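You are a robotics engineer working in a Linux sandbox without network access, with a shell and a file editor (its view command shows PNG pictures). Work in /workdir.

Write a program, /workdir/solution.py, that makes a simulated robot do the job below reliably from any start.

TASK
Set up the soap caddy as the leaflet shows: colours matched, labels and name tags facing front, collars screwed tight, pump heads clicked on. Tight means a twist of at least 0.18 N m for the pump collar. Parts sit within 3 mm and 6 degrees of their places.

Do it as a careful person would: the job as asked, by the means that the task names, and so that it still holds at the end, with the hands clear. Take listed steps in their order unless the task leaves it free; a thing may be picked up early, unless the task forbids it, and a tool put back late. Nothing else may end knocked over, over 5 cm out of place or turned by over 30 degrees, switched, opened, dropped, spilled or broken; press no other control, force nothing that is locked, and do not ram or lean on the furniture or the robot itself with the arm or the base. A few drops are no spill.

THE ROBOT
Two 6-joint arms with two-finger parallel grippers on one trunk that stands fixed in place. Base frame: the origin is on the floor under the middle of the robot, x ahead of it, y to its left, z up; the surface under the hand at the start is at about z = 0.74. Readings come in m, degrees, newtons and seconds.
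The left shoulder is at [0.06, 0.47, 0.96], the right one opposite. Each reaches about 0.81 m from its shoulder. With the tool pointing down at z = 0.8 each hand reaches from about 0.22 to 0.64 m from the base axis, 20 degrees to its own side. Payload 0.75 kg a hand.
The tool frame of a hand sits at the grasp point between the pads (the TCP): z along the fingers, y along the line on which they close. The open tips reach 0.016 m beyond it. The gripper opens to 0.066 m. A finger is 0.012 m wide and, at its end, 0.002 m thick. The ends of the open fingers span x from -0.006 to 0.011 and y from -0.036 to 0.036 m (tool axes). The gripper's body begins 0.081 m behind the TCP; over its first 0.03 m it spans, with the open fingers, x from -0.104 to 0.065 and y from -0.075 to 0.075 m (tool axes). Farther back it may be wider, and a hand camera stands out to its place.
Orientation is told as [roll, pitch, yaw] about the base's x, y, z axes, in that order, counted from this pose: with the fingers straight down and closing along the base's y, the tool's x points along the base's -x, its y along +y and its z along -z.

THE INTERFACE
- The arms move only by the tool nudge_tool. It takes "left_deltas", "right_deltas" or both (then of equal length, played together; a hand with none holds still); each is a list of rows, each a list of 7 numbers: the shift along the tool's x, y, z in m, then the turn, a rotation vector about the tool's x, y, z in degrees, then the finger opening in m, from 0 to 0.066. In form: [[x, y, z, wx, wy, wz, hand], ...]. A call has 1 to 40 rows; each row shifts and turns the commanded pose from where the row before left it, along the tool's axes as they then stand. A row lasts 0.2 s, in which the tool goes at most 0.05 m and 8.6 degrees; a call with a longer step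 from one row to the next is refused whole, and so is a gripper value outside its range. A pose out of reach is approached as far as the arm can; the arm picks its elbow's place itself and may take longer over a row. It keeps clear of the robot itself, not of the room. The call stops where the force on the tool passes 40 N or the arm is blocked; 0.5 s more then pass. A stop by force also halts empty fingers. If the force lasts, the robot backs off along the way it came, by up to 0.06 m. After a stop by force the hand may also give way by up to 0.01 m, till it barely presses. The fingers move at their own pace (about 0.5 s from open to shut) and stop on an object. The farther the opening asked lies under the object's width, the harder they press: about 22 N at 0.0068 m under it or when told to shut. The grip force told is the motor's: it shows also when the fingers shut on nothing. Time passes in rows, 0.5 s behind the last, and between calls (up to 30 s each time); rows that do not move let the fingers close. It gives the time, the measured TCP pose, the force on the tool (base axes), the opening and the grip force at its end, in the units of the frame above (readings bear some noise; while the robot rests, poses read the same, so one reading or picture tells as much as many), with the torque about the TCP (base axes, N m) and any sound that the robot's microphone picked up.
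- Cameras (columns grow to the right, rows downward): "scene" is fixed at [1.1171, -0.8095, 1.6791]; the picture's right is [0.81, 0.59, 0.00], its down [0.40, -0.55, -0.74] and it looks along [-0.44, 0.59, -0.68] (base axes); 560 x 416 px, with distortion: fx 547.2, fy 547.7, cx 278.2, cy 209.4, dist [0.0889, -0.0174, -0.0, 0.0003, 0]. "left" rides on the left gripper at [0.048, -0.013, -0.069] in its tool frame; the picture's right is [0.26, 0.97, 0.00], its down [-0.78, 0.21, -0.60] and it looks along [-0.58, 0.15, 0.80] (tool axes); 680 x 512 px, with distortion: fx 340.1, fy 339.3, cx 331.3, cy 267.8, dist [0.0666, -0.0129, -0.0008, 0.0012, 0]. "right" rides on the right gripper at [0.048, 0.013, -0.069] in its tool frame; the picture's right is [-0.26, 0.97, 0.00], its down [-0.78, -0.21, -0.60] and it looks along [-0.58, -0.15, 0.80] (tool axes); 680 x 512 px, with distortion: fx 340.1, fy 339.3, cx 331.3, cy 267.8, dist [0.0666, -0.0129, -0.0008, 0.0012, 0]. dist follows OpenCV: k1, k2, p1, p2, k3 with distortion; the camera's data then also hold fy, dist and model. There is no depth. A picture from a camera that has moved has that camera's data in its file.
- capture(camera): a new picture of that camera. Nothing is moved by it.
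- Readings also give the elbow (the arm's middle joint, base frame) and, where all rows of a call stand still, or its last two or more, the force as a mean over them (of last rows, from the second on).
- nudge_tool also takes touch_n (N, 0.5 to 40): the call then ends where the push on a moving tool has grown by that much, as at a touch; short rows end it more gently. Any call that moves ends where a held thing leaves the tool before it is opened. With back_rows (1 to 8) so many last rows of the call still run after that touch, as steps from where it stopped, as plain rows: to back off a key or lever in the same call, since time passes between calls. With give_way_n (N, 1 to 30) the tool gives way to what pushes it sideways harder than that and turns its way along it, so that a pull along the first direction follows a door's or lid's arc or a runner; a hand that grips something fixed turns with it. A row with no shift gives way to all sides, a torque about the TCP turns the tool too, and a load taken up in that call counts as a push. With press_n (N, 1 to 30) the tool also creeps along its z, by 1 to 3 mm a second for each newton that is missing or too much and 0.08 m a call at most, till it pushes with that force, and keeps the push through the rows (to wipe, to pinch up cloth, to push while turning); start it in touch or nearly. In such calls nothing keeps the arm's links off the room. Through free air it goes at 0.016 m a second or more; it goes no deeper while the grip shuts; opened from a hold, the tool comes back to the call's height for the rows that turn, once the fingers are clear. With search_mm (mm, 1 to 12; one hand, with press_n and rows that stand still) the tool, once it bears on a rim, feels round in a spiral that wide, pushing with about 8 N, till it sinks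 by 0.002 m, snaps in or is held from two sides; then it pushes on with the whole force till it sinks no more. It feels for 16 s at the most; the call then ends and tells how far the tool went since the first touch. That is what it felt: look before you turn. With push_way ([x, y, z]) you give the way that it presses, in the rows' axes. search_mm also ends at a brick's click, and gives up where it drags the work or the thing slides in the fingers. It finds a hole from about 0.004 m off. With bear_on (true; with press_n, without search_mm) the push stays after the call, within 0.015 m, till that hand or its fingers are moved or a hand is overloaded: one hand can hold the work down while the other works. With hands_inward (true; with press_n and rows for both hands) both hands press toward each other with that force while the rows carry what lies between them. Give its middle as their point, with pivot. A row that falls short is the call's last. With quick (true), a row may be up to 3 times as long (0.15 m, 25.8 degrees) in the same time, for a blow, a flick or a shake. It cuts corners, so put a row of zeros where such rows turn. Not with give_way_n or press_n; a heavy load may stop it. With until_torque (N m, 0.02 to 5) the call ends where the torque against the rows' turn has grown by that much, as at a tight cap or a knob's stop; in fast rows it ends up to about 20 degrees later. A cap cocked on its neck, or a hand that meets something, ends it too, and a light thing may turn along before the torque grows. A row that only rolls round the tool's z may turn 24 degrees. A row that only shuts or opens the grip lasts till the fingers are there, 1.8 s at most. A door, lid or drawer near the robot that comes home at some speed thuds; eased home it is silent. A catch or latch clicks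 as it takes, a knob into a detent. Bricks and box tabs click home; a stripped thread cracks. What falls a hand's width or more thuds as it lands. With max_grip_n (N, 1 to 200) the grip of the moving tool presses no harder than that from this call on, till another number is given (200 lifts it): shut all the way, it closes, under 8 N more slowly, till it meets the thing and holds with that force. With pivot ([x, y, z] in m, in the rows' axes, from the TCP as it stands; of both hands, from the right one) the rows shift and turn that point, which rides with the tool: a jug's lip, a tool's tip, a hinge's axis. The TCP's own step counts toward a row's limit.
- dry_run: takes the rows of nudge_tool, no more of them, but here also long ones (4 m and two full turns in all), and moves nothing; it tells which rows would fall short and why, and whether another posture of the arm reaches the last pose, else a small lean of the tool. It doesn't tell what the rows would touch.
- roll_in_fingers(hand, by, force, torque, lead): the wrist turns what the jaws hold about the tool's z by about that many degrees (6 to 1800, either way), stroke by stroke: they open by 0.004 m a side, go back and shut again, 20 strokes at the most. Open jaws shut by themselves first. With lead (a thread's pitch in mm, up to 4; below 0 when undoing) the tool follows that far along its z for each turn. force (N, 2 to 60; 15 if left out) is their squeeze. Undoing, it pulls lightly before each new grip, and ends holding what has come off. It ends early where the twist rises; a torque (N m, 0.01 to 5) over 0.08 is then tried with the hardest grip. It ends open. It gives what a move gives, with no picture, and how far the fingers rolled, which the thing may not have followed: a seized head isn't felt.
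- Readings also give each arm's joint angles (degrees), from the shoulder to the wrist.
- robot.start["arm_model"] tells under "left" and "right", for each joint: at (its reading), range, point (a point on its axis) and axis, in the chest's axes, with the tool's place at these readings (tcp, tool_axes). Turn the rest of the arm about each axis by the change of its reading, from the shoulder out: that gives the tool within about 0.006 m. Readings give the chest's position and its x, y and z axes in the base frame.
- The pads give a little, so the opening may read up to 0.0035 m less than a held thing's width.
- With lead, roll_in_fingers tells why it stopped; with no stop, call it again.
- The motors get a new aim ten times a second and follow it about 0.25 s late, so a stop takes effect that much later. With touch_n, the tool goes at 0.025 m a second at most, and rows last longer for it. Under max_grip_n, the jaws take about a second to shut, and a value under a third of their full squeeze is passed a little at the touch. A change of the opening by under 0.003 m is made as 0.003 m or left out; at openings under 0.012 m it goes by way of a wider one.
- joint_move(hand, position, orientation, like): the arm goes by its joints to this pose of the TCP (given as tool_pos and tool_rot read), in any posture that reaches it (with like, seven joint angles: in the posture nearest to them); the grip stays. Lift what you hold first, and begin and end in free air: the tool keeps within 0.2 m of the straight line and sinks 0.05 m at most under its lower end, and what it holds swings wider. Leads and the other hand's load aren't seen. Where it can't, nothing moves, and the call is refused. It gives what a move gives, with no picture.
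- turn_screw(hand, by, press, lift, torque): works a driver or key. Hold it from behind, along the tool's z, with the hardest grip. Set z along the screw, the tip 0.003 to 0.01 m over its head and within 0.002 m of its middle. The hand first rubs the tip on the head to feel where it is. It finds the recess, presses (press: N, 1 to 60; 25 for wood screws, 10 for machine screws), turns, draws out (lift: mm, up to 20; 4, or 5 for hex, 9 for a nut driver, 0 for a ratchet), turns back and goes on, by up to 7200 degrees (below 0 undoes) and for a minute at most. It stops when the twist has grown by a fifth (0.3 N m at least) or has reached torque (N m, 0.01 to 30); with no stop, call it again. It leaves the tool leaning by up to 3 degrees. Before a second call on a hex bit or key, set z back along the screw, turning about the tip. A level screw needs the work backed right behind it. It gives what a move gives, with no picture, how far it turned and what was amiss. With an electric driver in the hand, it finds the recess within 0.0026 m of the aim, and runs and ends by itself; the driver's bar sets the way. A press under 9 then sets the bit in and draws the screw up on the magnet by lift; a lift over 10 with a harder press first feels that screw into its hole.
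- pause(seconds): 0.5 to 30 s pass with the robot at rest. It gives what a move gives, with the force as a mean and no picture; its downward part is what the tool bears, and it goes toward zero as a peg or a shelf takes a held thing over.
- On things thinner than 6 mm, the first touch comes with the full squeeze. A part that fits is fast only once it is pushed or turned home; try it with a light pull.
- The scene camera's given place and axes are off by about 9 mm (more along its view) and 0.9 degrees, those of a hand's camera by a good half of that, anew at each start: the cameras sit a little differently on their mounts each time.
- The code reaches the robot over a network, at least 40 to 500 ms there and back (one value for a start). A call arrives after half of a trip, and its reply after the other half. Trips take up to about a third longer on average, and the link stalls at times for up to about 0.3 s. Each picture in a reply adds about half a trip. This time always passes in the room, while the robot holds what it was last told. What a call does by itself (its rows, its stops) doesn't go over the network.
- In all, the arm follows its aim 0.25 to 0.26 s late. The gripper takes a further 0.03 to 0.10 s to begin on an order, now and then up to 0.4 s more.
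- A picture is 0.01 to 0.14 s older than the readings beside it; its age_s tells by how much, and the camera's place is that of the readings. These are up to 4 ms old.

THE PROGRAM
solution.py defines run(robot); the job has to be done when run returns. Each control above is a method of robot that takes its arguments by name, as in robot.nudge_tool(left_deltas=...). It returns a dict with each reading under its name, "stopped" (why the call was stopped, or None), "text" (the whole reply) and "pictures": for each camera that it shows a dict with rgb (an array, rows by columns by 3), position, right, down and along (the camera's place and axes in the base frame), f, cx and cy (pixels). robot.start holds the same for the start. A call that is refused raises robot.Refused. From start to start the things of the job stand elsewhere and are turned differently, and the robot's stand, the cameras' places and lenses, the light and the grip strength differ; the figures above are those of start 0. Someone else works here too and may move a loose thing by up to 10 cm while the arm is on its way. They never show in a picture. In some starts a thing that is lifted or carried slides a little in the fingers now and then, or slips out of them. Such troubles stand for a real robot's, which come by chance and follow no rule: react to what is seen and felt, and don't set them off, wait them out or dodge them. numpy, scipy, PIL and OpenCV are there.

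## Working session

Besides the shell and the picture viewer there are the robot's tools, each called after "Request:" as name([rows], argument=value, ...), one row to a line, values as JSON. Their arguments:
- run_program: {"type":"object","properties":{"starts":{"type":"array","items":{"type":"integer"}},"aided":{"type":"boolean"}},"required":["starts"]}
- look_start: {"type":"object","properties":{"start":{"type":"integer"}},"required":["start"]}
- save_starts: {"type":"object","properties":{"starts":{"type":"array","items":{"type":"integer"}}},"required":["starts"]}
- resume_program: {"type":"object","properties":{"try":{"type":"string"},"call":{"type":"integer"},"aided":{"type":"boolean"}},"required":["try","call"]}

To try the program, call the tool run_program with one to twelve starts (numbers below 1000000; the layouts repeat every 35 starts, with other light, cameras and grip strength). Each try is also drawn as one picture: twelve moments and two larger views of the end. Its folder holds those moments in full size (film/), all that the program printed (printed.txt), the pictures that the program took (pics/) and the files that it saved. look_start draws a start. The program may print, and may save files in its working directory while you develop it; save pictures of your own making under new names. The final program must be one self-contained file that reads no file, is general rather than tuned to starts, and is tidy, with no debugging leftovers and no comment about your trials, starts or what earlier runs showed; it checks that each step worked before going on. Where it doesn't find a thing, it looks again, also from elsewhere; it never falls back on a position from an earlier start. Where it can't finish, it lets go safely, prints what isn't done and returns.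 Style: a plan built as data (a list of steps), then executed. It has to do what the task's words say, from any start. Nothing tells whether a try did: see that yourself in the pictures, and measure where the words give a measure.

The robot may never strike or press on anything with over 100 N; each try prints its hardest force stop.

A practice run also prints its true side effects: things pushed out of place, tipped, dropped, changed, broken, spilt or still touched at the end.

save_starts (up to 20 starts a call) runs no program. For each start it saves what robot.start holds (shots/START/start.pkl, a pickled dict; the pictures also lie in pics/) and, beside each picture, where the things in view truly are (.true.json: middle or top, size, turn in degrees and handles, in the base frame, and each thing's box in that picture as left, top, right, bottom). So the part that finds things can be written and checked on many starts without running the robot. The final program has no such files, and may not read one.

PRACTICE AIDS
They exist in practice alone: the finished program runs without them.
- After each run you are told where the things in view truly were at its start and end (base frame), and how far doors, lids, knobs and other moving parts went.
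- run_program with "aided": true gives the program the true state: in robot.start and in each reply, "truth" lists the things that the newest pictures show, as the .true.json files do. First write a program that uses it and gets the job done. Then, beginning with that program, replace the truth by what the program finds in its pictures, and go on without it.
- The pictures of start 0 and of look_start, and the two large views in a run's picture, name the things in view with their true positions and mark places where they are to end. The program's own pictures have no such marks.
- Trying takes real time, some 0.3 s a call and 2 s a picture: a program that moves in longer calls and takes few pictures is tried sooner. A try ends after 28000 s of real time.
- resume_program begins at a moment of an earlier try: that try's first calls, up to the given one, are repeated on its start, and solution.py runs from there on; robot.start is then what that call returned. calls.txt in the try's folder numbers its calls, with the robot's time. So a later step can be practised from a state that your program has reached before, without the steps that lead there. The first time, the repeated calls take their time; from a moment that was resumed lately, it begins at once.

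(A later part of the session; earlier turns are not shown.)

```bash
cd /workdir; cat dev/k_hands.py
```

```text
# ---------------------------------------------------------------------- taking things and putting them

def sliding(shift, turn):
    """The doubt, in the tool's axes, of a thing that may have slid between the pads."""
    return spread((shift, 0.1 * shift, shift), (0.3 * turn, turn, 0.3 * turn))


Fit = namedtuple("Fit", "base seat way entry enough lift sight corner lean", defaults=(None, None))
FITS = {
    "tag": Fit("caddy", (SLOT_X, 0, 20), UP, 14, 3, 28, 10, (2, 22), (3, 8)),
    "bottle": Fit("caddy", (POCKET_X, 0, 8), UP, 26, 4, 40, 25, (23, 23), (7, 7)),
    "pump": Fit("bottle", (0, 0, 7.5), UP, 111.5, 4, 125, 45),
    "collar": Fit("bottle", (0, 0, 115.7), UP, 35, 9, 25, 0),
    "clip": Fit("bottle", (0, 0, 123.8), np.array([1.0, 0, 0]), 18, 3, 40, 6),
    "head": Fit("bottle", (0, 0, 136.9), UP, 13.6, 1.5, 25, 0),
}
COLLAR_HOME, THREAD_PITCH, FIRM_TWIST = 107.8, 3.175, 0.23
SEATED_DOUBTS = {"tag": flat(0.3, 0.5), "bottle": flat(0.3, 0.5), "pump": spread((1, 1, 0.2), (0.7, 0.7, 0)),
                 "collar": spread((0.3, 0.3, 1.5), (2, 2, 0)), "clip": flat(1.5, 4),
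                 "head": spread((0.3, 0.3, 1), (0.5, 0.5, 4))}
LEAN_IN = [(-3, -4, 4, 1), (-3, -4, -2.5, 1), (3.5, -4, -4, 1), (2.5, 3.5, -4.5, 1), (1.5, 2.5, -11, 0.2)]


class Hands(Finder):
    """What the arms do with any kind of thing."""

    def sighted(self, arm, thing, is_sure=False):
        """Look at a thing; a faint match will do if there is little doubt that it is there."""
        if self.look(arm).get(thing, 0) < (0.3 if is_sure or thing.is_faint else 0.5):
            thing.missed = DOUBTFUL
            raise Trouble(f"the {thing} is not where it was")

    def grasp(self, arm, thing, hold, way):
        """Come to a thing from a way off, in the world's axes, and shut the fingers on it."""
        arm.opening = hold.opening
        self.travel(arm, arm.solve(pose(way) @ thing.frame @ hold.tool)[0], [arm.solve(thing.frame @ hold.tool)[0]])
        self.sighted(arm, thing)
        arm.line(pose(12 * unit(way)) @ thing.frame @ hold.tool)
        self.sighted(arm, thing, is_sure=True)
        arm.reach(thing.frame @ hold.tool, 1.2)
        self.look(arm)
        arm.grip(0)
        if abs(arm.width + 1 - hold.width) > 2.5:
            print('      width', state(arm), rel(arm.tool, thing, hold.tool)); self.look(arm)
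            thing.missed, thing.failed_holds = DOUBTFUL, thing.failed_holds + [hold]
            raise Trouble(f"the fingers did not get a proper hold of the {thing}")
        if not arm.other.held:
            thing.last_site = Site(thing.parent, thing.local, FITS[thing.kind].lift * UP)
        thing.attach(arm.tool)
        arm.held, arm.hold = thing, hold
        self.centre_in_fingers(arm)
        arm.hold = hold._replace(tool=inverse(thing.local))

    def take(self, arm, thing, hold):
        """Grip a thing and lift it out of where it stands."""
        self.grasp(arm, thing, hold, HOVER * UP)
        start = arm.frame
        arm.free_spot = carry(raised(start, FITS[thing.kind].lift), FINGERTIP)
        arm.line(raised(start, 12), pace=6, free=False)
        arm.line(raised(start, FITS[thing.kind].lift), pace=15, free=False)
        self.see_held(arm)

    def hand_over(self, giver, hold):
        """Pass what an arm holds to the other arm."""
        thing, joints = giver.held, plan_meeting(giver, self.room(), hold)
        if joints is None:
            raise Trouble(f"the {thing} cannot be passed from hand to hand")
        self.travel(giver, joints)
        self.see_held(giver)
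        thing.loosen(sliding(2, 2), giver.hold.point)
        self.grasp(giver.other, thing, hold, -APPROACH * (thing.frame @ hold.tool)[:3, 2])
        print('      passed', state(giver), state(giver.other))
        giver.held, giver.free_spot = None, carry(giver.frame, FINGERTIP - APPROACH * UP)
        giver.grip(giver.hold.opening)
        giver.back_out()
        self.see_held(giver.other)

    def centre_in_fingers(self, arm):
        """Shut fingers have the thing midway between them, and square to their pads."""
        thing, point = arm.held, carry(arm.held.local, arm.hold.point)
        aslant = np.degrees(thing.local[1, 2])
        thing.loosen(spread((0.5, 0.5 + abs(point[1]), 0.5), (1 + abs(aslant), 1, 3)), arm.hold.point)
        rows = thing.rows_against(arm.tool, carry(thing.frame, arm.hold.point))
        self.belief.measure(np.array([rows[1], np.cross(thing.local[:3, 2], (0, 1, 0)) @ rows[3:]]),
                            -np.array([point[1], thing.local[1, 2]]), np.diag([0.2, 0.01]) ** 2)

    def see_held(self, arm, watchers=()):
        """Measure anew how a thing sits in the fingers, where it may have slid. The farther it would have
        to have slid, the better the pictures have to match."""
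        thing, shots = arm.held, [self.shot(each) for each in (*watchers, arm)]
        for shot in shots:
            self.fit(shot, [other for other in self.things if other is not thing])
        kept, fits, points = self.belief.keep(), [], np.array([(0, 0, 0), arm.hold.point])
        for start, shift, turn in ((None, 0.5, 0.7), (None, 4, 5), (None, 8, 15), (inverse(arm.hold.tool), 1.5, 2)):
            self.belief.restore(kept)
            if start is not None:
                thing.put(arm.tool, start, spread(0.4, 0.5))
            before = carry(thing.local, points)
            thing.loosen(sliding(shift, turn), arm.hold.point)
            for shot in shots:
                self.fit_together(shot, [thing], 0.0)
            outlines = [outline for outline in (shot.outline(thing) for shot in shots) if len(outline) >= 12]
            slid = max(map(size, carry(thing.local, points) - before))
            fits.append((np.mean([outline.match() for outline in outlines] or 0) - 0.01 * (shift + slid), self.belief.keep()))
        match, best = max(fits, key=lambda fit: fit[0])
        self.belief.restore(best)
        dbg_held(self, arm, shots, [round(f[0], 2) for f in fits], inhand(arm))
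        if match < 0.25:
            raise Trouble(f"the {thing} cannot be made out in the fingers")

    def let_go(self, arm):
        """Take the load off, open the fingers and lift them clear."""
        arm.relax()
        if arm.held.kind == 'clip': print('      relaxed', state(arm), yaws(self, None, True))
        arm.held.attach(None)
        arm.held = None
        arm.grip(arm.hold.opening)
        arm.line(raised(arm.frame, HOVER), pace=10)

    def watch(self, worker, point, later):
        """Bring the other arm's camera to look at a point from across the worker's own line of sight.
        Returns the arms that watch now: that one, or none."""
        sight = point - (worker.shoulder.frame @ chain(later[0])[6] @ worker.camera.local)[:3, 3]
        joints = self.viewpoint(worker.other, point, 160, 25, [sight, sight * (1, 1, 0)], later, spare=45)
        path = None if joints is None else route(worker.other, self.room(worker.other), joints)
        if not path:
            return []
        worker.other.opening = OPEN
        worker.other.fly(path)
        return [worker.other]

    def tool_for(self, arm, base, seat, out, aside=(0, 0)):
        """The tool's pose at which the held thing is a way out of its seat, and aside of it.
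        A clip tips so easily between the fingers that the hand does not follow its tipping."""
        way, held = FITS[arm.held.kind].way, arm.held.local
        if arm.held.kind == "clip":
            held = pose(carry(held, arm.hold.point), arm.hold.tool[:3, :3].T) @ pose(-arm.hold.point)
        shift = out * way + aside[0] * np.cross((0, 1, 0), way) + (0, aside[1], 0)
        return base.frame @ seat @ pose(shift) @ inverse(held)

    def way_out(self, thing, base, seat):
        """How far a thing is from its seat, along the way by which it goes in."""
        return (inverse(base.frame @ seat) @ thing.frame)[:3, 3] @ FITS[thing.kind].way

    def line_up(self, arm, base, seat):
        """Bring the held thing just before its seat, and measure how the two stand to each other.
        Returns the arms that watch."""
        fit = FITS[arm.held.kind]
        joints = arm.solve(np.array([self.tool_for(arm, base, seat, out) for out in (fit.entry + 8, 0)]))[0]
        hover = arm.solve(raised(self.tool_for(arm, base, seat, fit.entry + 8), 20))[0]
        self.travel(arm, hover, joints)
        watchers = self.watch(arm, carry(base.frame @ seat, fit.entry * fit.way + fit.sight * UP), joints)
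        self.see_held(arm, watchers)
        arm.line(self.tool_for(arm, base, seat, fit.entry + 8), pace=8)
        sights = [self.look(arm)]
        print('      own', rel(arm.held, base, seat), inhand(arm), err(self, arm.held))
        for watcher in watchers:
            arm.held.loosen(sliding(1.5, 1.5) + spread(0.3, 0.7), arm.hold.point)
            sights.append(self.look(watcher))
            print('      obs', rel(arm.held, base, seat), inhand(arm), err(self, arm.held))
        matches = [sight[each] for sight in sights for each in (base, self.caddy) if each in sight]
        if max(matches, default=1) < 0.25 and not base.is_faint:
            base.missed = self.caddy.missed = DOUBTFUL
            raise Trouble(f"the {base} is not where it was")
        return watchers

    def lean_in(self, arm, base, seat, attempt):
        """Dip one corner of the held thing into its opening, slide it against the walls and straighten it."""
        thing, fit = arm.held, FITS[arm.held.kind]
        options = []
        for signs in itertools.product((-1, 1), repeat=2):
            corner, tools = np.r_[np.multiply(signs, fit.corner), 0], []
            for x, y, out, lean in LEAN_IN:
                axes = spin(np.radians(lean * np.array([-signs[1] * fit.lean[1], signs[0] * fit.lean[0], 0])))
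                place = corner + np.r_[np.multiply(signs, (x, y)), fit.entry + out]
                tools.append(base.frame @ seat @ pose(place, axes) @ pose(-corner) @ inverse(thing.local))
            joints, costs = arm.solve(np.array(tools))
            gap = self.room(arm, without=[base]).gaps(arm.balls(joints), enough=8.0).min()
            options.append((costs.max() - 0.5 * gap, tools))
        options.sort(key=lambda option: option[0])
        options = [tools for cost, tools in options if cost <= options[0][0] + 1.5]
        first, *others = options[attempt % len(options)]
        arm.line(first, pace=6)
        arm.glide(*others)
        print('      lean', rel(thing, base, seat))
        if self.way_out(thing, base, seat) > fit.entry - 5:
            self.jiggle(arm, others[-1])

    def jiggle(self, arm, tool):
        """Free a thing that has stuck on its way in: bear on it, turning it to and fro as it circles a little."""
        middle = (tool @ arm.held.local)[:3, 3]
        arm.glide(*[pose(middle) @ upright(np.cos(turn), np.sin(turn), 0, 2.5 * np.sin(turn)) @ pose(-middle) @ tool
                    for turn in np.radians(range(90, 721, 90))], tool, pace=3.0)
        self.caddy.loosen(flat(0.7, 0.7))
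        print('      jiggled', mm(arm.miss(tool, arm.held.local[:3, 3])))

    def push_home(self, arm, base, seat):
        """Lower the held thing into its seat, and press lightly. Stop if it stands on something on the way."""
        thing = arm.held
        for out in np.arange(0, self.way_out(thing, base, seat) - 8, 24)[::-1]:
            arm.line(self.tool_for(arm, base, seat, out), pace=6, free=False)
            if self.way_out(thing, base, seat) > out + 10:
                return
        arm.press(self.tool_for(arm, base, seat, 0), -2.5 * UP, thing.local[:3, 3])
        if self.way_out(thing, base, seat) > 2.5:
            self.jiggle(arm, self.tool_for(arm, base, seat, -1))

    def slide_on(self, arm, base, seat):
        """Slide the held clip round the stem, but not so far that the bottle leans. Stop if a prong catches."""
        point = arm.held.local[:3, 3]
        mouth, midway, home = [raised(self.tool_for(arm, base, seat, out), 1.5) for out in (15, 7, 0.6)]
        arm.reach(mouth, 0.9, point)
        print('      mouth', rel(arm.held, base, seat))
        arm.line(midway, pace=3)
        print('      midway', rel(arm.held, base, seat))
        if size(arm.miss(midway, point)[:2]) < 3:
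            arm.reach(home, 0.9, point)
        print('      slid', rel(arm.held, base, seat), state(arm))

    def press_on(self, arm, base, seat):
        """Lower the held head onto the spigot and click it on."""
        head, entry = arm.held, FITS["head"].entry
        arm.reach(self.tool_for(arm, base, seat, entry + 3), 1.0, head.local[:3, 3])
        print('      reach', rel(head, base, seat))
        arm.line(self.tool_for(arm, base, seat, entry - 4), pace=4, free=False)
        print('      down', rel(head, base, seat))
        self.click(arm, base, seat)

    def click(self, arm, base, seat):
        """Press the held head down, harder and harder till it snaps. Stop if it has missed the spigot."""
        head, aside = arm.held, np.zeros(2)
        for force in range(3, 22, 3):
            out = self.way_out(head, base, seat)
            if force > 9 and out > FITS["head"].entry - 2.5:
                break
            aside -= (inverse(base.frame) @ head.frame)[:2, 3]
            arm.press(self.tool_for(arm, base, seat, max(out - 3, 0), aside), -force * UP, head.local[:3, 3])
            print('      press', force, rel(head, base, seat), state(arm))
            if "snap" in arm.reply["text"]:
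                break
        if "snap" not in arm.reply["text"]:
            arm.grip(0)
        head.is_fast = "snap" in arm.reply["text"]

    def insert(self, arm, base, seat):
        """Put the held thing into its seat, and see that it is there."""
        thing, fit = arm.held, FITS[arm.held.kind]
        way = (base.frame @ seat)[:3, :3] @ fit.way
        for attempt in range(4):
            watchers = self.line_up(arm, base, seat)
            if fit.corner:
                self.lean_in(arm, base, seat, attempt)
            if not fit.corner or self.way_out(thing, base, seat) < fit.entry - 5:
                {"clip": self.slide_on, "head": self.press_on}.get(thing.kind, self.push_home)(arm, base, seat)
                if thing.is_fast:
                    return
                self.see_held(arm, watchers)
                print('      home', rel(thing, base, seat), state(arm), err(self, thing))
                if self.way_out(thing, base, seat) < fit.enough:
                    return
            arm.line(pose((fit.entry + 10 - self.way_out(thing, base, seat)) * way) @ arm.frame, pace=6, free=False)
        raise Trouble(f"the {thing} does not go into its place")

    def leave_in(self, arm, base, seat):
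        """Let go of the held thing in its seat, and see how it sits."""
        thing = arm.held
        self.let_go(arm)
        self.caddy.loosen(flat(0.3, 0.2))
        thing.put(base, seat, SEATED_DOUBTS[thing.kind])
        self.sighted(arm, thing, is_sure=True)
        print('   seated', rel(thing, base, seat), err(self, thing), self.robot.calls, yaws(self, arm))

    def regrip(self, thing, site):
        """Take hold of a thing that is at a site, more or less. Returns the arm."""
        arm, hold, *_ = easiest(self.arms.values(), self.room(without=[thing]), thing.kind, site._replace(way=UP))
        if arm is None:
            raise Trouble(f"the {thing} does not sit as it should, and is out of reach")
        print('== regrip', thing, rel(thing, site.base, site.seat))
        self.grasp(arm, thing, hold, HOVER * UP)
        return arm

    def straighten(self, thing, site):
        """Bring a thing that sits askew to its place, without lifting it."""
        arm, is_clip = self.regrip(thing, site), thing.kind == "clip"
        arm.reach(raised(self.tool_for(arm, site.base, site.seat, 0.6 * is_clip), is_clip), 0.9, thing.local[:3, 3])
        self.leave_in(arm, site.base, site.seat)

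    def press_again(self, head, site):
        """Press a head that was not heard to snap. If it still is not, it has to be seen to be home."""
        arm = self.regrip(head, site)
        self.click(arm, site.base, site.seat)
        self.see_held(arm)
        if not head.is_fast and self.way_out(head, site.base, site.seat) > FITS["head"].enough:
            raise Trouble("the head does not click on")
        head.is_fast = True
        self.leave_in(arm, site.base, site.seat)

    def set_down(self, arm, site):
        """Stand the held thing on an open surface."""
        thing = arm.held
        self.travel(arm, arm.solve(site.frame @ pose(site.way) @ inverse(thing.local))[0])
        self.see_held(arm)
        arm.line(raised(site.frame, 6) @ inverse(thing.local), pace=6)
        arm.glide(raised(site.frame, -2.5) @ inverse(thing.local))
        place = upright(*thing.frame[:2, 3], site.frame[2, 3], yaw_of(thing.frame))
        self.let_go(arm)
        thing.put(None, place, flat(1.5, 2))
        self.sighted(arm, thing)

    def tighten(self, collar):
        """Screw a collar down stroke by stroke. Near its end the turn goes in small steps, till the twist is firm."""
        bottle = collar.parent
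        arm, stroke = plan_stroke(self.arms.values(), self.room(without=[collar]), carry(bottle.frame, COLLAR_HOME * UP))
        if arm is None:
            raise Trouble("no arm can turn the collar")
        print('   stroke', arm.side, len(stroke), 180 - tilt_of(stroke[0]))
        sinking = THREAD_PITCH * STROKE_STEP / 360

        def path(lower=0.0):
            return list(arm.solve(np.array([pose(collar.frame[:3, 3] - lower * (0.5 + k * sinking) * UP) @ tool
                                            for k, tool in enumerate(stroke)]))[0])

        arm.opening = STROKE_OPENING
        self.travel(arm, arm.solve(pose(collar.frame[:3, 3] + HOVER * UP) @ stroke[0])[0], later=path())
        self.sighted(arm, collar)
        arm.line(pose(collar.frame[:3, 3]) @ stroke[0], pace=8)
        idle, steps_left, is_tight = [], (collar.local[2, 3] - COLLAR_HOME) / sinking, False
        while not is_tight and steps_left > -60:
            self.sighted(arm, collar)
            turn, done = path(lower=1.0), 0
            arm.grip(0)
            while abs(arm.width + 1 - HOLDS["collar"][0].width) < 2.5 and done < len(turn) - 1 and not is_tight:
                count = int(np.clip(steps_left - 7, 1, len(turn) - 1 - done))
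                arm.follow(turn[done + 1:done + count + 1], free=False, start=turn[done])
                done, steps_left = done + count, steps_left - count
                is_tight = arm.twist() > FIRM_TWIST + np.clip(np.median(idle or [0.1]), 0.02, 0.1)
                idle.append(arm.twist())
            arm.relax()
            arm.grip(STROKE_OPENING)
            collar.local[2, 3] = COLLAR_HOME + max(steps_left, 0) * sinking
            if not done:
                break
            if not is_tight:
                arm.follow(path()[done::-1])
        arm.line(raised(arm.frame, HOVER), pace=10)
        collar.loosen(spread((0.1, 0.1, 2), 0))
        self.sighted(arm, collar)
        print('   tightened', is_tight, round(steps_left), np.array(idle), rel(collar, bottle), err(self, collar))
        if not is_tight or collar.local[2, 3] > COLLAR_HOME + 3:
            raise Trouble("the collar is not tight")
        collar.is_fast = True

    def drag(self, target):
        """Give the caddy one pull toward a pose, with shut fingers in a pocket."""
        caddy = self.caddy
        leg, slack, pull, end = plan_pull(self.arms.values(), self.room(without=[caddy]), caddy, target)
        arm, tool = leg.arm, leg.site.seat @ leg.hold.tool
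        arm.opening = 0.0
        self.travel(arm, arm.solve(raised(caddy.frame @ tool, HOVER))[0])
        self.sighted(arm, caddy)
        arm.line(caddy.frame @ tool, pace=10)
        arm.free_spot, caddy.missed = None, DOUBTFUL
        arm.line(caddy.frame @ pose(slack) @ tool, pace=6, free=False)
        arm.shove(caddy.frame @ pose(slack + pull) @ tool, FINGERTIP)
        arm.relax()
        back = pose(-0.6 * caddy.frame[:3, :3] @ slack) @ arm.frame
        arm.line(back, raised(back, HOVER), pace=10)
        caddy.put(None, end, flat(4 + 0.1 * size(pull), 2 + 0.06 * size(pull)))
        print('   drag', desc(leg, caddy), leg.hold.point, slack, pull, 'predicted', mm(step_between(target, caddy.frame)))
        self.locate(caddy)
```

```bash
cd /workdir; cat dev/m_job.py dev/w_run.py
```

```text
# ---------------------------------------------------------------------- the job

ROUND_PARTS = ("pump", "collar")
CADDY_SPOTS = [upright(x, y, 0) for x, ys in ((-43, (-37, -18, 0, 18, 37)), (-15, (-30, 0, 30)), (15, (0,))) for y in ys]
FROM_BEHIND = [(0, 1, 0), (0.85, 0, 0.5)]
UNDOABLE, ALLOWED_SHIFT, ALLOWED_TURN = 100.0, 2.0, 3.5


class Job(Hands):
    """Where each part belongs, and getting it there."""

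    def places(self, kind, colour, any_way_round=False):
        """The sites at which a part of a kind is in its place at the station of a colour."""
        fit = FITS[kind]
        base, = self.all(fit.base, None if fit.base == "caddy" else colour)
        station = pose((0, PITCH * (COLOURS.index(colour) - 1) * (base is self.caddy), 0))
        return [Site(base, station @ upright(*fit.seat, yaw), (fit.entry + 12) * fit.way)
                for yaw in (range(0, 360, 30) if kind in ROUND_PARTS or any_way_round else [0])]

    def occupant(self, kind, colour):
        place = self.places(kind, colour)[0]
        return next((thing for thing in self.all(kind) if thing.parent is place.base and not thing.lost
                     and size(thing.local[:3, 3] - place.seat[:3, 3]) < 16), None)

    def part_for(self, kind, colour):
        """The part for a station: the one of its colour, or one that is there, in a hand or still loose."""
        held = [arm.held for arm in self.arms.values() if arm.held and arm.held.kind == kind]
        loose = sorted((thing for thing in self.all(kind) if thing.parent is None), key=lambda thing: thing.frame[1, 3])
        return next(filter(None, [*self.all(kind, colour), self.occupant(kind, colour), *held, *loose]))

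    def rests(self, thing, room):
        """Where a thing can be put down on its way: in the empty places of its kind, or on free ground.
        A clip may sit on a stem any way round, also on its own."""
        sites = [site for colour in COLOURS if thing.kind in ("tag", "bottle", "pump", "clip")
                 and self.occupant(thing.kind, colour) in (None, thing)
                 for site in self.places(thing.kind, colour, thing.kind == "clip")[colour == thing.colour:]]
        return sites + ([] if thing.kind in ("tag", "pump") else self.free_ground(thing, room))

    def free_ground(self, thing, room):
        return free_spots(room, thing.kind, spots(range(-80, 181, 35), range(-385, 386, 35)))

    def next_leg(self, thing, goals):
        """How best to go on bringing a thing to a goal, from where it stands or is held. A tag may go from hand to hand."""
        arms, room, holder = self.arms.values(), self.room(without=[thing]), self.holder_of(thing)
        if holder:
            fetch = [(holder, [holder.hold._replace(tool=inverse(thing.local))], np.zeros(1))]
        else:
            source = Site(thing.parent, thing.local, FITS[thing.kind].lift * UP)
            fetch = choices_at(arms, room, thing.kind, source, thing.failed_holds)
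        leg = plan_carry(arms, room, thing.kind, fetch, goals, functools.cache(lambda: self.rests(thing, room)))
        if thing.kind != "tag":
            return leg
        first = cheapest(Leg(arm, holds[costs.argmin()], None, costs.min()) for arm, holds, costs in fetch)
        return cheapest([leg, plan_passes(first, easiest(arms, room, "tag", goals[0]))])

    def deposit(self, arm, site):
        """Leave the held thing at a site."""
        thing = arm.held
        thing.next_site = site
        if site.base is None:
            return self.set_down(arm, site)
        self.insert(arm, site.base, site.seat)
        height = max(self.way_out(thing, site.base, site.seat), 0) if thing.kind == "collar" else 0
        self.leave_in(arm, site.base, raised(site.seat, height))

    def bring(self, thing, goals):
        """Bring a thing to one of the goals, by way of rests or of the other hand if need be."""
        for _ in range(5):
            leg = self.next_leg(thing, goals)
            if leg.arm is None:
                break
            arm = leg.arm
            print('==', thing, desc(leg, thing), leg.site.frame[:3, 3], 'passes', len(leg.passes))
            if arm.held is not thing:
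                self.take(arm, thing, leg.hold)
            for hold in leg.passes:
                self.hand_over(arm, hold)
                arm = arm.other
            self.deposit(arm, leg.site)
            if any(leg.site is goal for goal in goals):
                return
        raise Trouble(f"the {thing} cannot be brought to its place")

    def rehearse(self, carries, spot, later):
        """What it would cost to do carries with the caddy at a spot; what can wait counts for a tenth."""
        kept, total = self.belief.keep(), 0.0
        self.caddy.local = spot
        for carry_now, weight in [*zip(carries, itertools.repeat(1.0)), *zip(later, itertools.repeat(0.1))]:
            thing, goals = self.part_for(*carry_now), self.places(*carry_now)
            total += weight * min(self.next_leg(thing, goals).cost, UNDOABLE)
            thing.put(goals[0].base, goals[0].seat, spread(0, 0))
        self.belief.restore(kept)
        return total

    def find_parts(self):
        """Find every part; the tags' holders are under the tags."""
        for arm in self.arms.values():
            arm.relax()
        self.find_lost()
        for holder, tag in zip(self.all("holder"), self.all("tag")):
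            holder.local, holder.lost = tag.frame.copy(), False

    def clear_way(self, colour):
        """If a bottle keeps the hands from a tag, stand that bottle behind the tray."""
        tag, = self.all("tag", colour)
        bottle = min(self.all("bottle"), key=lambda bottle: size((bottle.frame - tag.frame)[:2, 3]))
        source = Site(None, tag.frame, FITS["tag"].lift * UP)
        hindered, free = [easiest(self.arms.values(), self.room(without=gone), "tag", source).cost
                          for gone in ([tag], [tag, bottle])]
        if hindered > free + 0.7 or self.holder_of(bottle):
            sites = free_spots(self.room(without=[bottle]), "bottle", spots([-170], range(-400, -279, 30)))
            self.bring(bottle, [site for site in sites if site.frame[0, 0] > 0.99])

    def arrange_caddy(self, carries, later=()):
        """Draw the caddy to where the arms can best do the carries, unless it stands well enough."""
        costs = [self.rehearse(carries, spot, later) for spot in CADDY_SPOTS]
        target = CADDY_SPOTS[np.argmin(costs)]
        print('   spots', np.array(costs))
        for _ in range(7):
            miss, cost = step_between(self.caddy.frame, target), self.rehearse(carries, self.caddy.frame, later)
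            print('   caddy miss', mm(miss), round(cost, 1))
            if size(miss[:2]) + 100 * abs(miss[5]) < 4 or (abs(np.degrees(miss[5])) < 3 and cost < 1.15 * min(costs) + 2):
                return
            self.drag(target)
        raise Trouble("the caddy does not come to where it is needed")

    def put(self, kind, colour):
        """Put a part in its place at the station of a colour."""
        thing, goals = self.part_for(kind, colour), self.places(kind, colour)
        if thing is self.occupant(kind, colour) and (kind != "clip" or abs(yaw_of(thing.local)) < 20):
            return
        if kind == "tag" and not thing.parent and self.next_leg(thing, goals).arm is None:
            self.arrange_caddy([(kind, colour)])
        self.bring(thing, goals)

    def fasten(self, kind, colour):
        """Screw a collar tight or click a head on, unless that is done."""
        self.put(kind, colour)
        thing = self.occupant(kind, colour)
        if not thing.is_fast:
            self.tighten(thing) if kind == "collar" else self.press_again(thing, self.places(kind, colour)[0])

    def check(self, kind, colour):
        """Look afresh at a part that sits loosely: put it back if it has gone, and straighten it if it has shifted."""
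        self.fasten(kind, colour) if kind == "head" else self.put(kind, colour)
        thing, place = self.occupant(kind, colour), self.places(kind, colour)[0]
        thing.loosen(SEATED_DOUBTS[kind])
        self.locate(thing, FROM_BEHIND)
        miss = step_between(place.frame, thing.frame)
        print('   check', thing, mm(miss), err(self, thing), yaws(self, None))
        if size(miss[:3]) > ALLOWED_SHIFT or abs(np.degrees(miss[5])) > ALLOWED_TURN:
            if thing is self.occupant(kind, colour):
                self.straighten(thing, place)
            raise Trouble(f"the {thing} does not sit as it should")

    def note_drop(self, thing):
        """A thing has slipped out: it is likely to be where it came from or was going, or else straight below."""
        x, y = thing.frame[:2, 3]
        sites = [site for site in (thing.last_site, thing.next_site) if site and size(site.frame[:2, 3] - (x, y)) < 15]
        base, seat, _ = sites[0] if sites else (None, upright(x, y, ground(x, y), yaw_of(thing.frame)), None)
        thing.put(base, seat, spread(3, (1, 1, 5)))
        thing.missed = DOUBTFUL

    def recover(self):
        """After trouble: note what has dropped, open empty fingers and draw the hands back."""
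        for arm in self.arms.values():
            if arm.held and arm.width < 0.4 * arm.hold.width:
                self.note_drop(arm.held)
                arm.held = None
            if arm.held:
                arm.held.put(arm.tool, inverse(arm.hold.tool), sliding(3, 3) + spread(0.3, 1))
            arm.relax()
            if not arm.held and not arm.opening and arm.width > 1:
                arm.grip(min(arm.width + 16, OPEN))
            arm.back_out()

    def attempt(self, step):
        """Do a step, with further tries after trouble. Returns None, or what went wrong in the end."""
        trouble = None
        for thing in self.things:
            thing.is_faint = False
        for _ in range(5):
            try:
                if trouble:
                    self.recover()
                if step.action not in (Job.find_parts, Job.withdraw):
                    self.review()
                return step.action(self, *step.arguments)
            except (Trouble, self.robot.Refused) as error:
                trouble = str(error)
                print('TROUBLE', step.text, ':', trouble, self.robot.calls)
            except NotFound as error:
                return str(error)
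            except (ArithmeticError, LookupError, TypeError, ValueError, AttributeError) as error:
                trouble = repr(error)
                print('TROUBLE CRASH', step.text, traceback.format_exc())
        return trouble

    def withdraw(self):
        """Put what is still held back where it was taken, or else on free ground; then take the hands away."""
        self.recover()
        for arm in self.arms.values():
            if arm.held:
                thing, room = arm.held, self.room(without=self.missing)
                choice = [(arm, [arm.hold._replace(tool=inverse(thing.local))], 0)]
                back, *others = best_legs(choice, room, [thing.last_site, *self.free_ground(thing, room)])
                self.set_down(arm, (back if back.arm else cheapest(others)).site)
        for arm in self.arms.values():
            self.park(arm)

    def work(self, plan):
        """Go through the steps. After one that fails the hands let go, and stop if the rest depends on it."""
        for number, step in enumerate(plan):
            trouble = self.attempt(step)
            if trouble:
                say(f"Could not {step.text}: {trouble}.")
                if self.attempt(PLAN[-1]) or step.action in (Job.find_parts, Job.put, Job.fasten):
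                    say("Not done:", "; ".join(later.text for later in plan[number:]))
                    return


Step = namedtuple("Step", "text action arguments")
CARRIES = {kind: [(kind, colour) for colour in COLOURS[::way]]
           for kind, way in (("tag", -1), ("bottle", -1), ("pump", 1), ("collar", 1), ("clip", -1), ("head", 1))}
AFTER_TAGS = [each for kind in CARRIES if kind != "tag" for each in CARRIES[kind]]


def steps_for(kind, *actions):
    """For each station in turn, a step for each of the texts, actions and kinds of parts."""
    return [Step(text.format(colour), action, (*(other or [kind]), colour))
            for _, colour in CARRIES[kind] for text, action, *other in actions]


PLAN = [
    Step("find the parts", Job.find_parts, ()),
    *[Step(f"clear the way to the {colour} tag", Job.clear_way, (colour,)) for colour in COLOURS],
    Step("draw the caddy within reach for the tags", Job.arrange_caddy, (CARRIES["tag"], AFTER_TAGS)),
    *steps_for("tag", ("put the {} name tag into its slot", Job.put)),
    Step("draw the caddy within reach for the rest", Job.arrange_caddy, (AFTER_TAGS,)),
    *steps_for("bottle", ("stand the {} bottle in its pocket", Job.put)),
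    *steps_for("pump", ("put a pump into the {} bottle", Job.put)),
    *steps_for("collar", ("put a collar on the {} bottle", Job.put), ("screw the {} bottle's collar tight", Job.fasten)),
    *steps_for("clip", ("slide the {} lock clip on", Job.put)),
    *steps_for("head", ("see that the {} lock clip sits right", Job.check, "clip"),
               ("click a head onto the {} bottle", Job.fasten)),
    *steps_for("head", ("see that the {} bottle's head faces front", Job.check)),
    Step("take the hands away", Job.withdraw, ()),
]


def run(robot):
    kit = find_kit(robot.start["pictures"]["scene"])
    for camera in ("scene", "left", "right"):
        if kit is None:
            kit = find_kit(robot.capture(camera=camera)["pictures"][camera])
    if kit is None:
        say("Nothing is done: the trays with the parts were not found.")
    else:
        Job(robot, kit).work(PLAN)
```

```bash
cd /workdir; cat dev/f_arm.py dev/e_parts.py
```

```text
# ---------------------------------------------------------------------- moving a soft arm

HINDRANCES, LINK_BALLS = ("out of reach", "leant on something"), 12


class Trouble(Exception):
    """A step did not go as it should."""


def between(start, end, share):
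    return shifted(start, share * step_between(start, end))


def straight(poses, pace):
    """Poses along straight lines from the first pose through the others, about pace millimetres apart."""
    path = []
    for start, end in zip(poses, poses[1:]):
        step = step_between(start, end)
        count = int(max(size(step[:3]), 200 * size(step[3:])) / pace) + 1
        path += [between(start, end, (k + 1) / count) for k in range(count)]


class Arm:
    """One arm. Its joints trail their aims by an amount that depends on the way they last moved, so
    every aim is set ahead by that lag, and the lag is learnt from the readings."""

    LAG = np.radians([[0.1, 0.65, 0.55, 0.12, 0.25, 0.12], [-0.1, -0.35, 0.1, -0.12, -0.1, -0.12]])
    STIFFNESS = np.array([80.0, 220.0, 200.0, 50.0, 50.0, 10.0]) * 1000

    def __init__(self, robot, belief, stand, side):
        self.robot, self.side = robot, side
        self.other = self.held = self.hold = self.free_spot = None
        self.reply, self.joints = robot.start, read_joints(side, robot.start)
        self.aim, self.ways, self.learnt = self.joints, np.zeros(6, int), np.zeros((2, 6))
        self.opening, self.width = OPEN, 1000 * robot.start[side + "_gripper_width"]
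        self.shoulder = Body(belief, stand, shoulder_of(side), spread(6, 0.5))
        self.linkage = Linkage(belief, self.shoulder, self.joints)
        self.tool = Body(belief, self.linkage, np.eye(4), spread(1, 0.3), fingers(self.width))
        self.palm = Body(belief, self.tool, np.eye(4), np.zeros((0, 0)), PALM)
        view = View(robot.start["pictures"][side])
        stated = inverse(read_tool(side, robot.start)) @ view.stated
        self.camera = Body(belief, self.tool, fit_mount(view, stated, self.width)[0], spread(0.2, 0.06))

    @property
    def frame(self):
        return self.tool.frame

    @property
    def berth(self):
        """How far the arm should keep from things on its way: the farther, the less sure its own place is."""
        return 12 + 1.5 * self.tool.doubt_against(None)

    def solve(self, tools):
        """The joint readings at which the tool truly has these poses, and what they cost."""
        true, span = joints_for(inverse(self.shoulder.frame) @ tools @ inverse(self.tool.local))
        joints = true
        for _ in range(2):
            joints = joints + true - self.linkage.true_joints(joints)
        return joints, strain(joints, span)

    def balls(self, joints, opening=None):
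        """Balls that cover the arm and what it holds, for rows of joint angles."""
        frames = [self.shoulder.frame @ frame for frame in chain(self.linkage.true_joints(joints))]
        hand = hand_balls(self.width if opening is None else opening)
        if self.held and opening is None:
            skin = skin_of(self.held.kind, self.held.local)
            hand = np.vstack([hand, np.c_[skin, np.full(len(skin), 2.0)]])
        parts = [(frames[1], [(x, 0, 0, 58) for x in (180, 240, 300)]),
                 (frames[2], [(x, 0, 0, 42) for x in range(60, 301, 30)]), (frames[6] @ self.tool.local, hand)]
        return np.concatenate([np.concatenate([
            np.array(balls)[:, :3] @ frame[:, :3, :3].transpose(0, 2, 1) + frame[:, None, :3, 3],
            np.tile(np.array(balls)[:, 3:], (len(joints), 1, 1))], -1) for frame, balls in parts], 1)

    def lag(self, joints, ways):
        """How far each joint rests from its aim after moving down (way 0) or up (way 1)."""
        frames = chain(joints)
        heading = frames[0][:3, 0]
        load = heading @ (0.006 * frames[2] + 0.0105 * frames[4] + 0.004 * frames[6])[:3, 3]
        lag = self.LAG + self.learnt
        lag[:, 1] += np.radians([0.16, 0.1]) * load
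        return lag[ways, np.arange(6)]

    def learn(self, miss, gain):
        miss = np.clip(miss, -0.012, 0.012)
        self.learnt[self.ways, np.arange(6)] += gain * miss
        self.learnt[1 - self.ways, np.arange(6)] += 0.4 * gain * miss
        self.learnt = np.clip(self.learnt, -0.02, 0.02)

    def note(self, reply):
        for arm in (self, self.other):
            arm.reply, arm.width = reply, 1000 * reply[arm.side + "_gripper_width"]
            arm.tool.shape = fingers(arm.width)
            arm.joints = read_joints(arm.side, reply)
            arm.linkage.moved_to(arm.joints)

    def check(self, may_stop=False):
        """Raise if the last call lost what is held, or ended early when it should not."""
        cut_short = self.reply["stopped"] or next((words for words in HINDRANCES if words in self.reply["text"]), None)
        if cut_short:
            self.aim = self.joints
        if self.held and not self.opening and self.width < 0.4 * self.hold.width:
            raise Trouble(f"the {self.held} slipped out of the fingers")
        if cut_short and not may_stop:
            raise Trouble(f"the {self.side} arm was held up: {cut_short}")
        return not cut_short

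    def send(self, aims, still=0, **options):
        """Play aims of the joints as rows of the tool; False if a stop that was asked for came."""
        rows, last = [], chain(self.aim)[6]
        for aim in aims:
            target = chain(aim)[6]
            step = step_between(np.eye(4), inverse(last) @ target)
            count = int(max(size(step[:3]) / 48, np.degrees(size(step[3:])) / 8.4)) + 1
            start = last
            for k in range(count):
                now = between(start, target, (k + 1) / count)
                step = step_between(np.eye(4), inverse(last) @ now)
                rows.append(np.r_[step[:3] / 1000, np.degrees(step[3:]), self.opening / 1000].tolist())
                last = now
        rows += [[0.0] * 6 + [self.opening / 1000]] * still
        self.aim = aims[-1] if aims else self.aim
        for first in range(0, len(rows), 40):
            self.note(self.robot.nudge_tool(**{self.side + "_deltas": rows[first:first + 40]}, **options))
            if not self.check(may_stop="until_torque" in options):
                return False
        return True

    def follow(self, path, exact=True, free=True, start=None, **options):
        """Move through joint angles. If exact, a joint that reverses first takes up its play.
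        free: nothing is touched, so that what is missed at the end is lag."""
        aims, last, moved = [], self.joints if start is None else start, np.zeros(6, bool)
        self.asked = path[-1]
        for joints in path:
            if (joints < LIMITS[0]).any() or (joints > LIMITS[1]).any() or np.abs(joints - last).max() > 0.5:
                raise Trouble(f"the {self.side} arm cannot go that way")
            moving = np.abs(joints - last) > np.radians(0.01)
            ways = np.where(moving, joints > last, self.ways).astype(int)
            lag = self.lag(joints, ways)
            if exact and (ways != self.ways)[:3].any():
                aims.append(last - lag)
            aims.append(joints - lag)
            last, self.ways, moved = np.where(moving, joints, last), ways, moved | moving
        arrived = self.send(aims, still=int(exact), **options)
        if arrived and free:
            self.learn((self.joints - path[-1]) * moved, 0.6)
        return arrived

    def fly(self, path):
        """Follow a route through free air, and remember where it ends as a spot to come back to."""
        self.free_spot = None
        self.follow(path, exact=False)
        self.free_spot = carry(self.frame, FINGERTIP)

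    def back_out(self):
        """Draw the hand back to where it came from, or else lift it."""
        shift = 30 * UP if self.free_spot is None else self.free_spot - carry(self.frame, FINGERTIP)
        if size(shift) > 3:
            self.line(pose(shift) @ self.frame, pace=8, free=False)

    def miss(self, target, point):
        """The step that would bring the tool to a pose, about a point of the tool."""
        return step_between(self.frame @ pose(point), target @ pose(point))

    def line(self, *targets, pace=20.0, **options):
        """Move the tool along straight lines, by about pace millimetres a row."""
        return self.follow(list(self.solve(straight([self.frame, *targets], pace))[0]), **options)

    def reach(self, target, within, point=FINGERTIP):
        """Go straight to a pose nearby, and correct what is missed."""
        for _ in range(3):
            self.line(target, pace=6)
            if size(self.miss(target, point)[:3]) < within:
                return

    def glide(self, *targets, pace=2.0):
        """Go on slowly in touch with something: from the pose last asked for, not from the one reached."""
        start = self.shoulder.frame @ chain(self.linkage.true_joints(self.asked))[6] @ self.tool.local
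        self.follow(list(self.solve(straight([start, *targets], pace))[0]), free=False, start=self.asked)

    def grip(self, opening, **options):
        self.opening = float(opening)
        self.send([], still=1, **options)

    def aim_at(self, aim):
        """Give the joints an absolute aim nearby: it is met more exactly than the end of a row."""
        if np.abs(aim - self.joints).max() > 0.35:
            raise Trouble(f"the {self.side} arm is far from where it should be")
        tool, sign = shoulder_of(self.side) @ chain(aim)[6], SIGN[self.side]
        try:
            reply = self.robot.joint_move(
                hand=self.side, position=(tool[:3, 3] / 1000).tolist(),
                orientation=Rotation.from_matrix(tool[:3, :3] @ TOOL_DOWN).as_euler("xyz", degrees=True).tolist(),
                like=np.insert(np.degrees(aim) * [sign, 1, 1, sign, 1, sign], 2, 0).tolist())
        except self.robot.Refused:
            self.send([aim], still=1)
        else:
            self.aim = aim
            self.note(reply)
            self.check()

    def relax(self):
        """Aim at where the arm is, so that it presses on nothing."""
        self.aim_at(self.joints - self.lag(self.joints, np.zeros(6, int)) / 2
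                    - self.lag(self.joints, np.ones(6, int)) / 2)

    def twist(self):
        """The torque against a clockwise turn about the vertical, from the last joint: it has the least friction."""
        axis = read_tool(self.side, self.reply)[:3, 2]
        return self.reply[self.side + "_moment"] @ axis / axis[2]

    def give(self, joints, force, point):
        """How far the joints yield when a point of the tool pushes with a force (world axes)."""
        frames = chain(joints)
        force = self.shoulder.frame[:3, :3].T @ force
        return jacobian(frames).T @ np.r_[force, np.cross(frames[6][:3, :3] @ point, force)] / self.STIFFNESS

    def press(self, target, force=np.zeros(3), point=FINGERTIP):
        """Go on to a pose, so as to push there with a force."""
        joints = self.solve(target)[0]
        self.aim_at(joints - self.lag(joints, self.ways) + self.give(joints, force, point))

    def shove(self, target, point):
        """Go straight to a pose against friction, pushing the harder along the way the more the tool trails."""
        start, way, force = self.frame, self.miss(target, point)[:3], 7.0
        count = int(size(way) / 10) + 1
        self.ways = (self.solve(target)[0] > self.joints).astype(int)
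        for k in range(1, count + 5):
            goal = between(start, target, min(k / count, 1))
            joints, last = self.solve(goal)[0], self.aim
            aim = joints - self.lag(joints, self.ways) + self.give(joints, force * unit(way), point)
            self.send([last + share * (aim - last) for share in (0.33, 0.67, 1)], still=1)
            behind = self.miss(goal, point)[:3] @ unit(way)
            if k >= count and behind < 2:
                return
            force = np.clip(force + 0.5 * behind, 0, 20)


# ---------------------------------------------------------------------- the kit

COLOURS = ("teal", "orange", "purple")
TONES = {"teal": unit([0, -1, 0.1]), "orange": unit([0, 0.8, -0.6]), "purple": unit([0, 0.3, 0.95]),
         "caddy": unit([0, 0.75, -0.65]), "tray": unit([0, 0.75, -0.65]), "head": -BRIGHT}
PITCH, POCKET_X, POCKET_HALF, SLOT_X, CADDY_TOP = 72.0, -10.0, 25.4, 35.1, 34.0
TRAY_HALF, TRAY_FLOOR, BOTTLE_TOP = (150.0, 135.0), 4.0, 119.0
TRAYS = np.array([(50.0, -290.0), (50.0, 290.0)])
FIXTURES = [("tray", upright(*middle, 0), ((0.3, 0.3, 0.05), 0.05)) for middle in TRAYS] + [
    ("leaflet", np.eye(4), ((2, 2, 0.05), (0.05, 0.05, 0.5))),
    ("rack", upright(-62, 290, 0), ((0.5, 0.5, 0.05), (0.05, 0.05, 0.2))),
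    *[("pump", upright(-62, 290 + y, 8), ((1.5, 1.5, 0.2), (1, 1, 0))) for y in (-PITCH, 0, PITCH)]]
LOOSE_PARTS = [("caddy", None), *itertools.product(("bottle", "tag", "clip"), COLOURS),
               *itertools.product(("head", "collar", "holder"), [None] * 3)]


def kit_shapes():
    slab = box(-45.2, 45.2, -112.2, 112.2, 0, CADDY_TOP)
    holes = [ring for y in (-PITCH, 0, PITCH) for ring in (
        rounded(POCKET_HALF, POCKET_HALF, 6.1, CADDY_TOP, POCKET_X, y),
        box(SLOT_X - 2.2, SLOT_X + 2.2, y - 22.3, y + 22.3, 0, CADDY_TOP)[1])]
    label = np.array([(25, 16.8, 92.3), (25, -16.8, 92.3), (25, -16.8, 44.8), (25, 16.8, 44.8)])
    nozzle = [circle(radius, x)[:, [2, 0, 1]] + [0, 0, z] for radius, x, z in ((5.3, 8, 16.9), (3.05, 39.5, 14.2))]
    prong = np.array([(5.3, 10.9), (-8.4, 10.9), (-11.3, 9.8), (-7.3, 7.15), (6.5, 7.15)])
    corner = np.array([(11.6, 6), (5.3, 10.9), (6.5, 7.15)])
    sheet = [np.array([(x, 210.3, z), (x - 2, 210.3, z), (x - 2, -210.3, z), (x, -210.3, z)])
             for x, z in ((-99.5, 4.4), (-251.3, 265.1))]
    return {
        "caddy": Shape([slab], [(slab[1], 1)] + [(ring, -1) for ring in holes]),
        "tray": Shape([[rounded(*TRAY_HALF, 11.8, z) for z in (0, 9.8)]]),
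        "rack": Shape([box(-17.1, 17.1, -112.2, 112.2, 114.4, 118.4)], creases=True),
        "holder": Shape([box(-4, 4, -24, 24, 0, 12)]),
        "leaflet": Shape([sheet]),
        "bottle": Shape([[rounded(25, 25, 9.5, 0), rounded(25, 25, 9.5, 97.9), circle(13, 105)],
                         turned((11.7, 103), (11.7, BOTTLE_TOP))], [(circle(9.6, BOTTLE_TOP), -1), (label, 1)]),
        "tag": Shape([box(-2, 2, -22, 22, 0, 36)], creases=True),
        "pump": Shape([turned((12.1, 111.5), (12.1, 113.1)), turned((6.6, 113.1), (6.6, 128.5)),
                       turned((3.9, 128.5), (3.9, 142), (3.1, 143)), turned((2, 70), (8, 83.4), (8, 111.5)),
                       turned((2, 0), (2, 70))], [(circle(12.1, 113.1), 0)]),
        "collar": Shape([turned((15.8, 0), (15.8, 14.8), (15.1, 16))], [(circle(6.5, 16), 0), (circle(15.1, 16), 0)]),
        "head": Shape([turned((11.8, 0), (11.8, 16)), turned((13, 16), (13, 18.9), (11, 21)), nozzle]),
        "clip": Shape([prism(piece[::way] * [1, way], 0, 12) for piece in (prong, corner) for way in (1, -1)]
                      + [prism([(11.6, 6), (6.5, 7.15), (6.5, -7.15), (11.6, -6)], 0, 12),
                         box(10.6, 24.7, -3.6, 3.6, 0, 12)]),
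    }


SHAPES = kit_shapes()


def block(half_x, half_y, low, high, radius=0.0, x=0.0, y=0.0, slope=0.0):
    """An upright block with rounded sides, as its frame, its half sizes and the sides' radius."""
    return (pose((x, y, 0), about("y", slope)) @ upright(0, 0, (low + high) / 2),
            np.array([half_x, half_y, (high - low) / 2]), radius)


def rod(radius, low, high):
    return block(radius, radius, low, high, radius)


BULK = {
    "caddy": [block(45.2, 112.2, 0, CADDY_TOP)],
    "tray": [],
    "holder": [block(6, 26, 0, 12)],
    "rack": [block(17.1, 112.2, 114, 118.4)] + [block(17.1, 3, 0, 114, y=y) for y in (-109.2, 109.2)],
    "leaflet": [block(5, 213, 0, 309, x=-98, slope=-30.2)],
    "bottle": [block(25, 25, 0, 101, 6), rod(12, 101, BOTTLE_TOP)],
    "tag": [block(2.1, 22, 0, 36)],
    "pump": [rod(2, 0, 70), rod(8, 70, 111.5), rod(12.1, 111.5, 113.1), rod(6.6, 113.1, 128.5), rod(3.9, 128.5, 143)],
    "collar": [rod(15.8, 0, 16)],
    "head": [rod(13, 0, 21), block(15, 4.5, 11, 21, x=25)],
    "clip": [block(11.5, 10.9, 0, 12), block(7, 3.6, 0, 12, x=17.7)],
}
```

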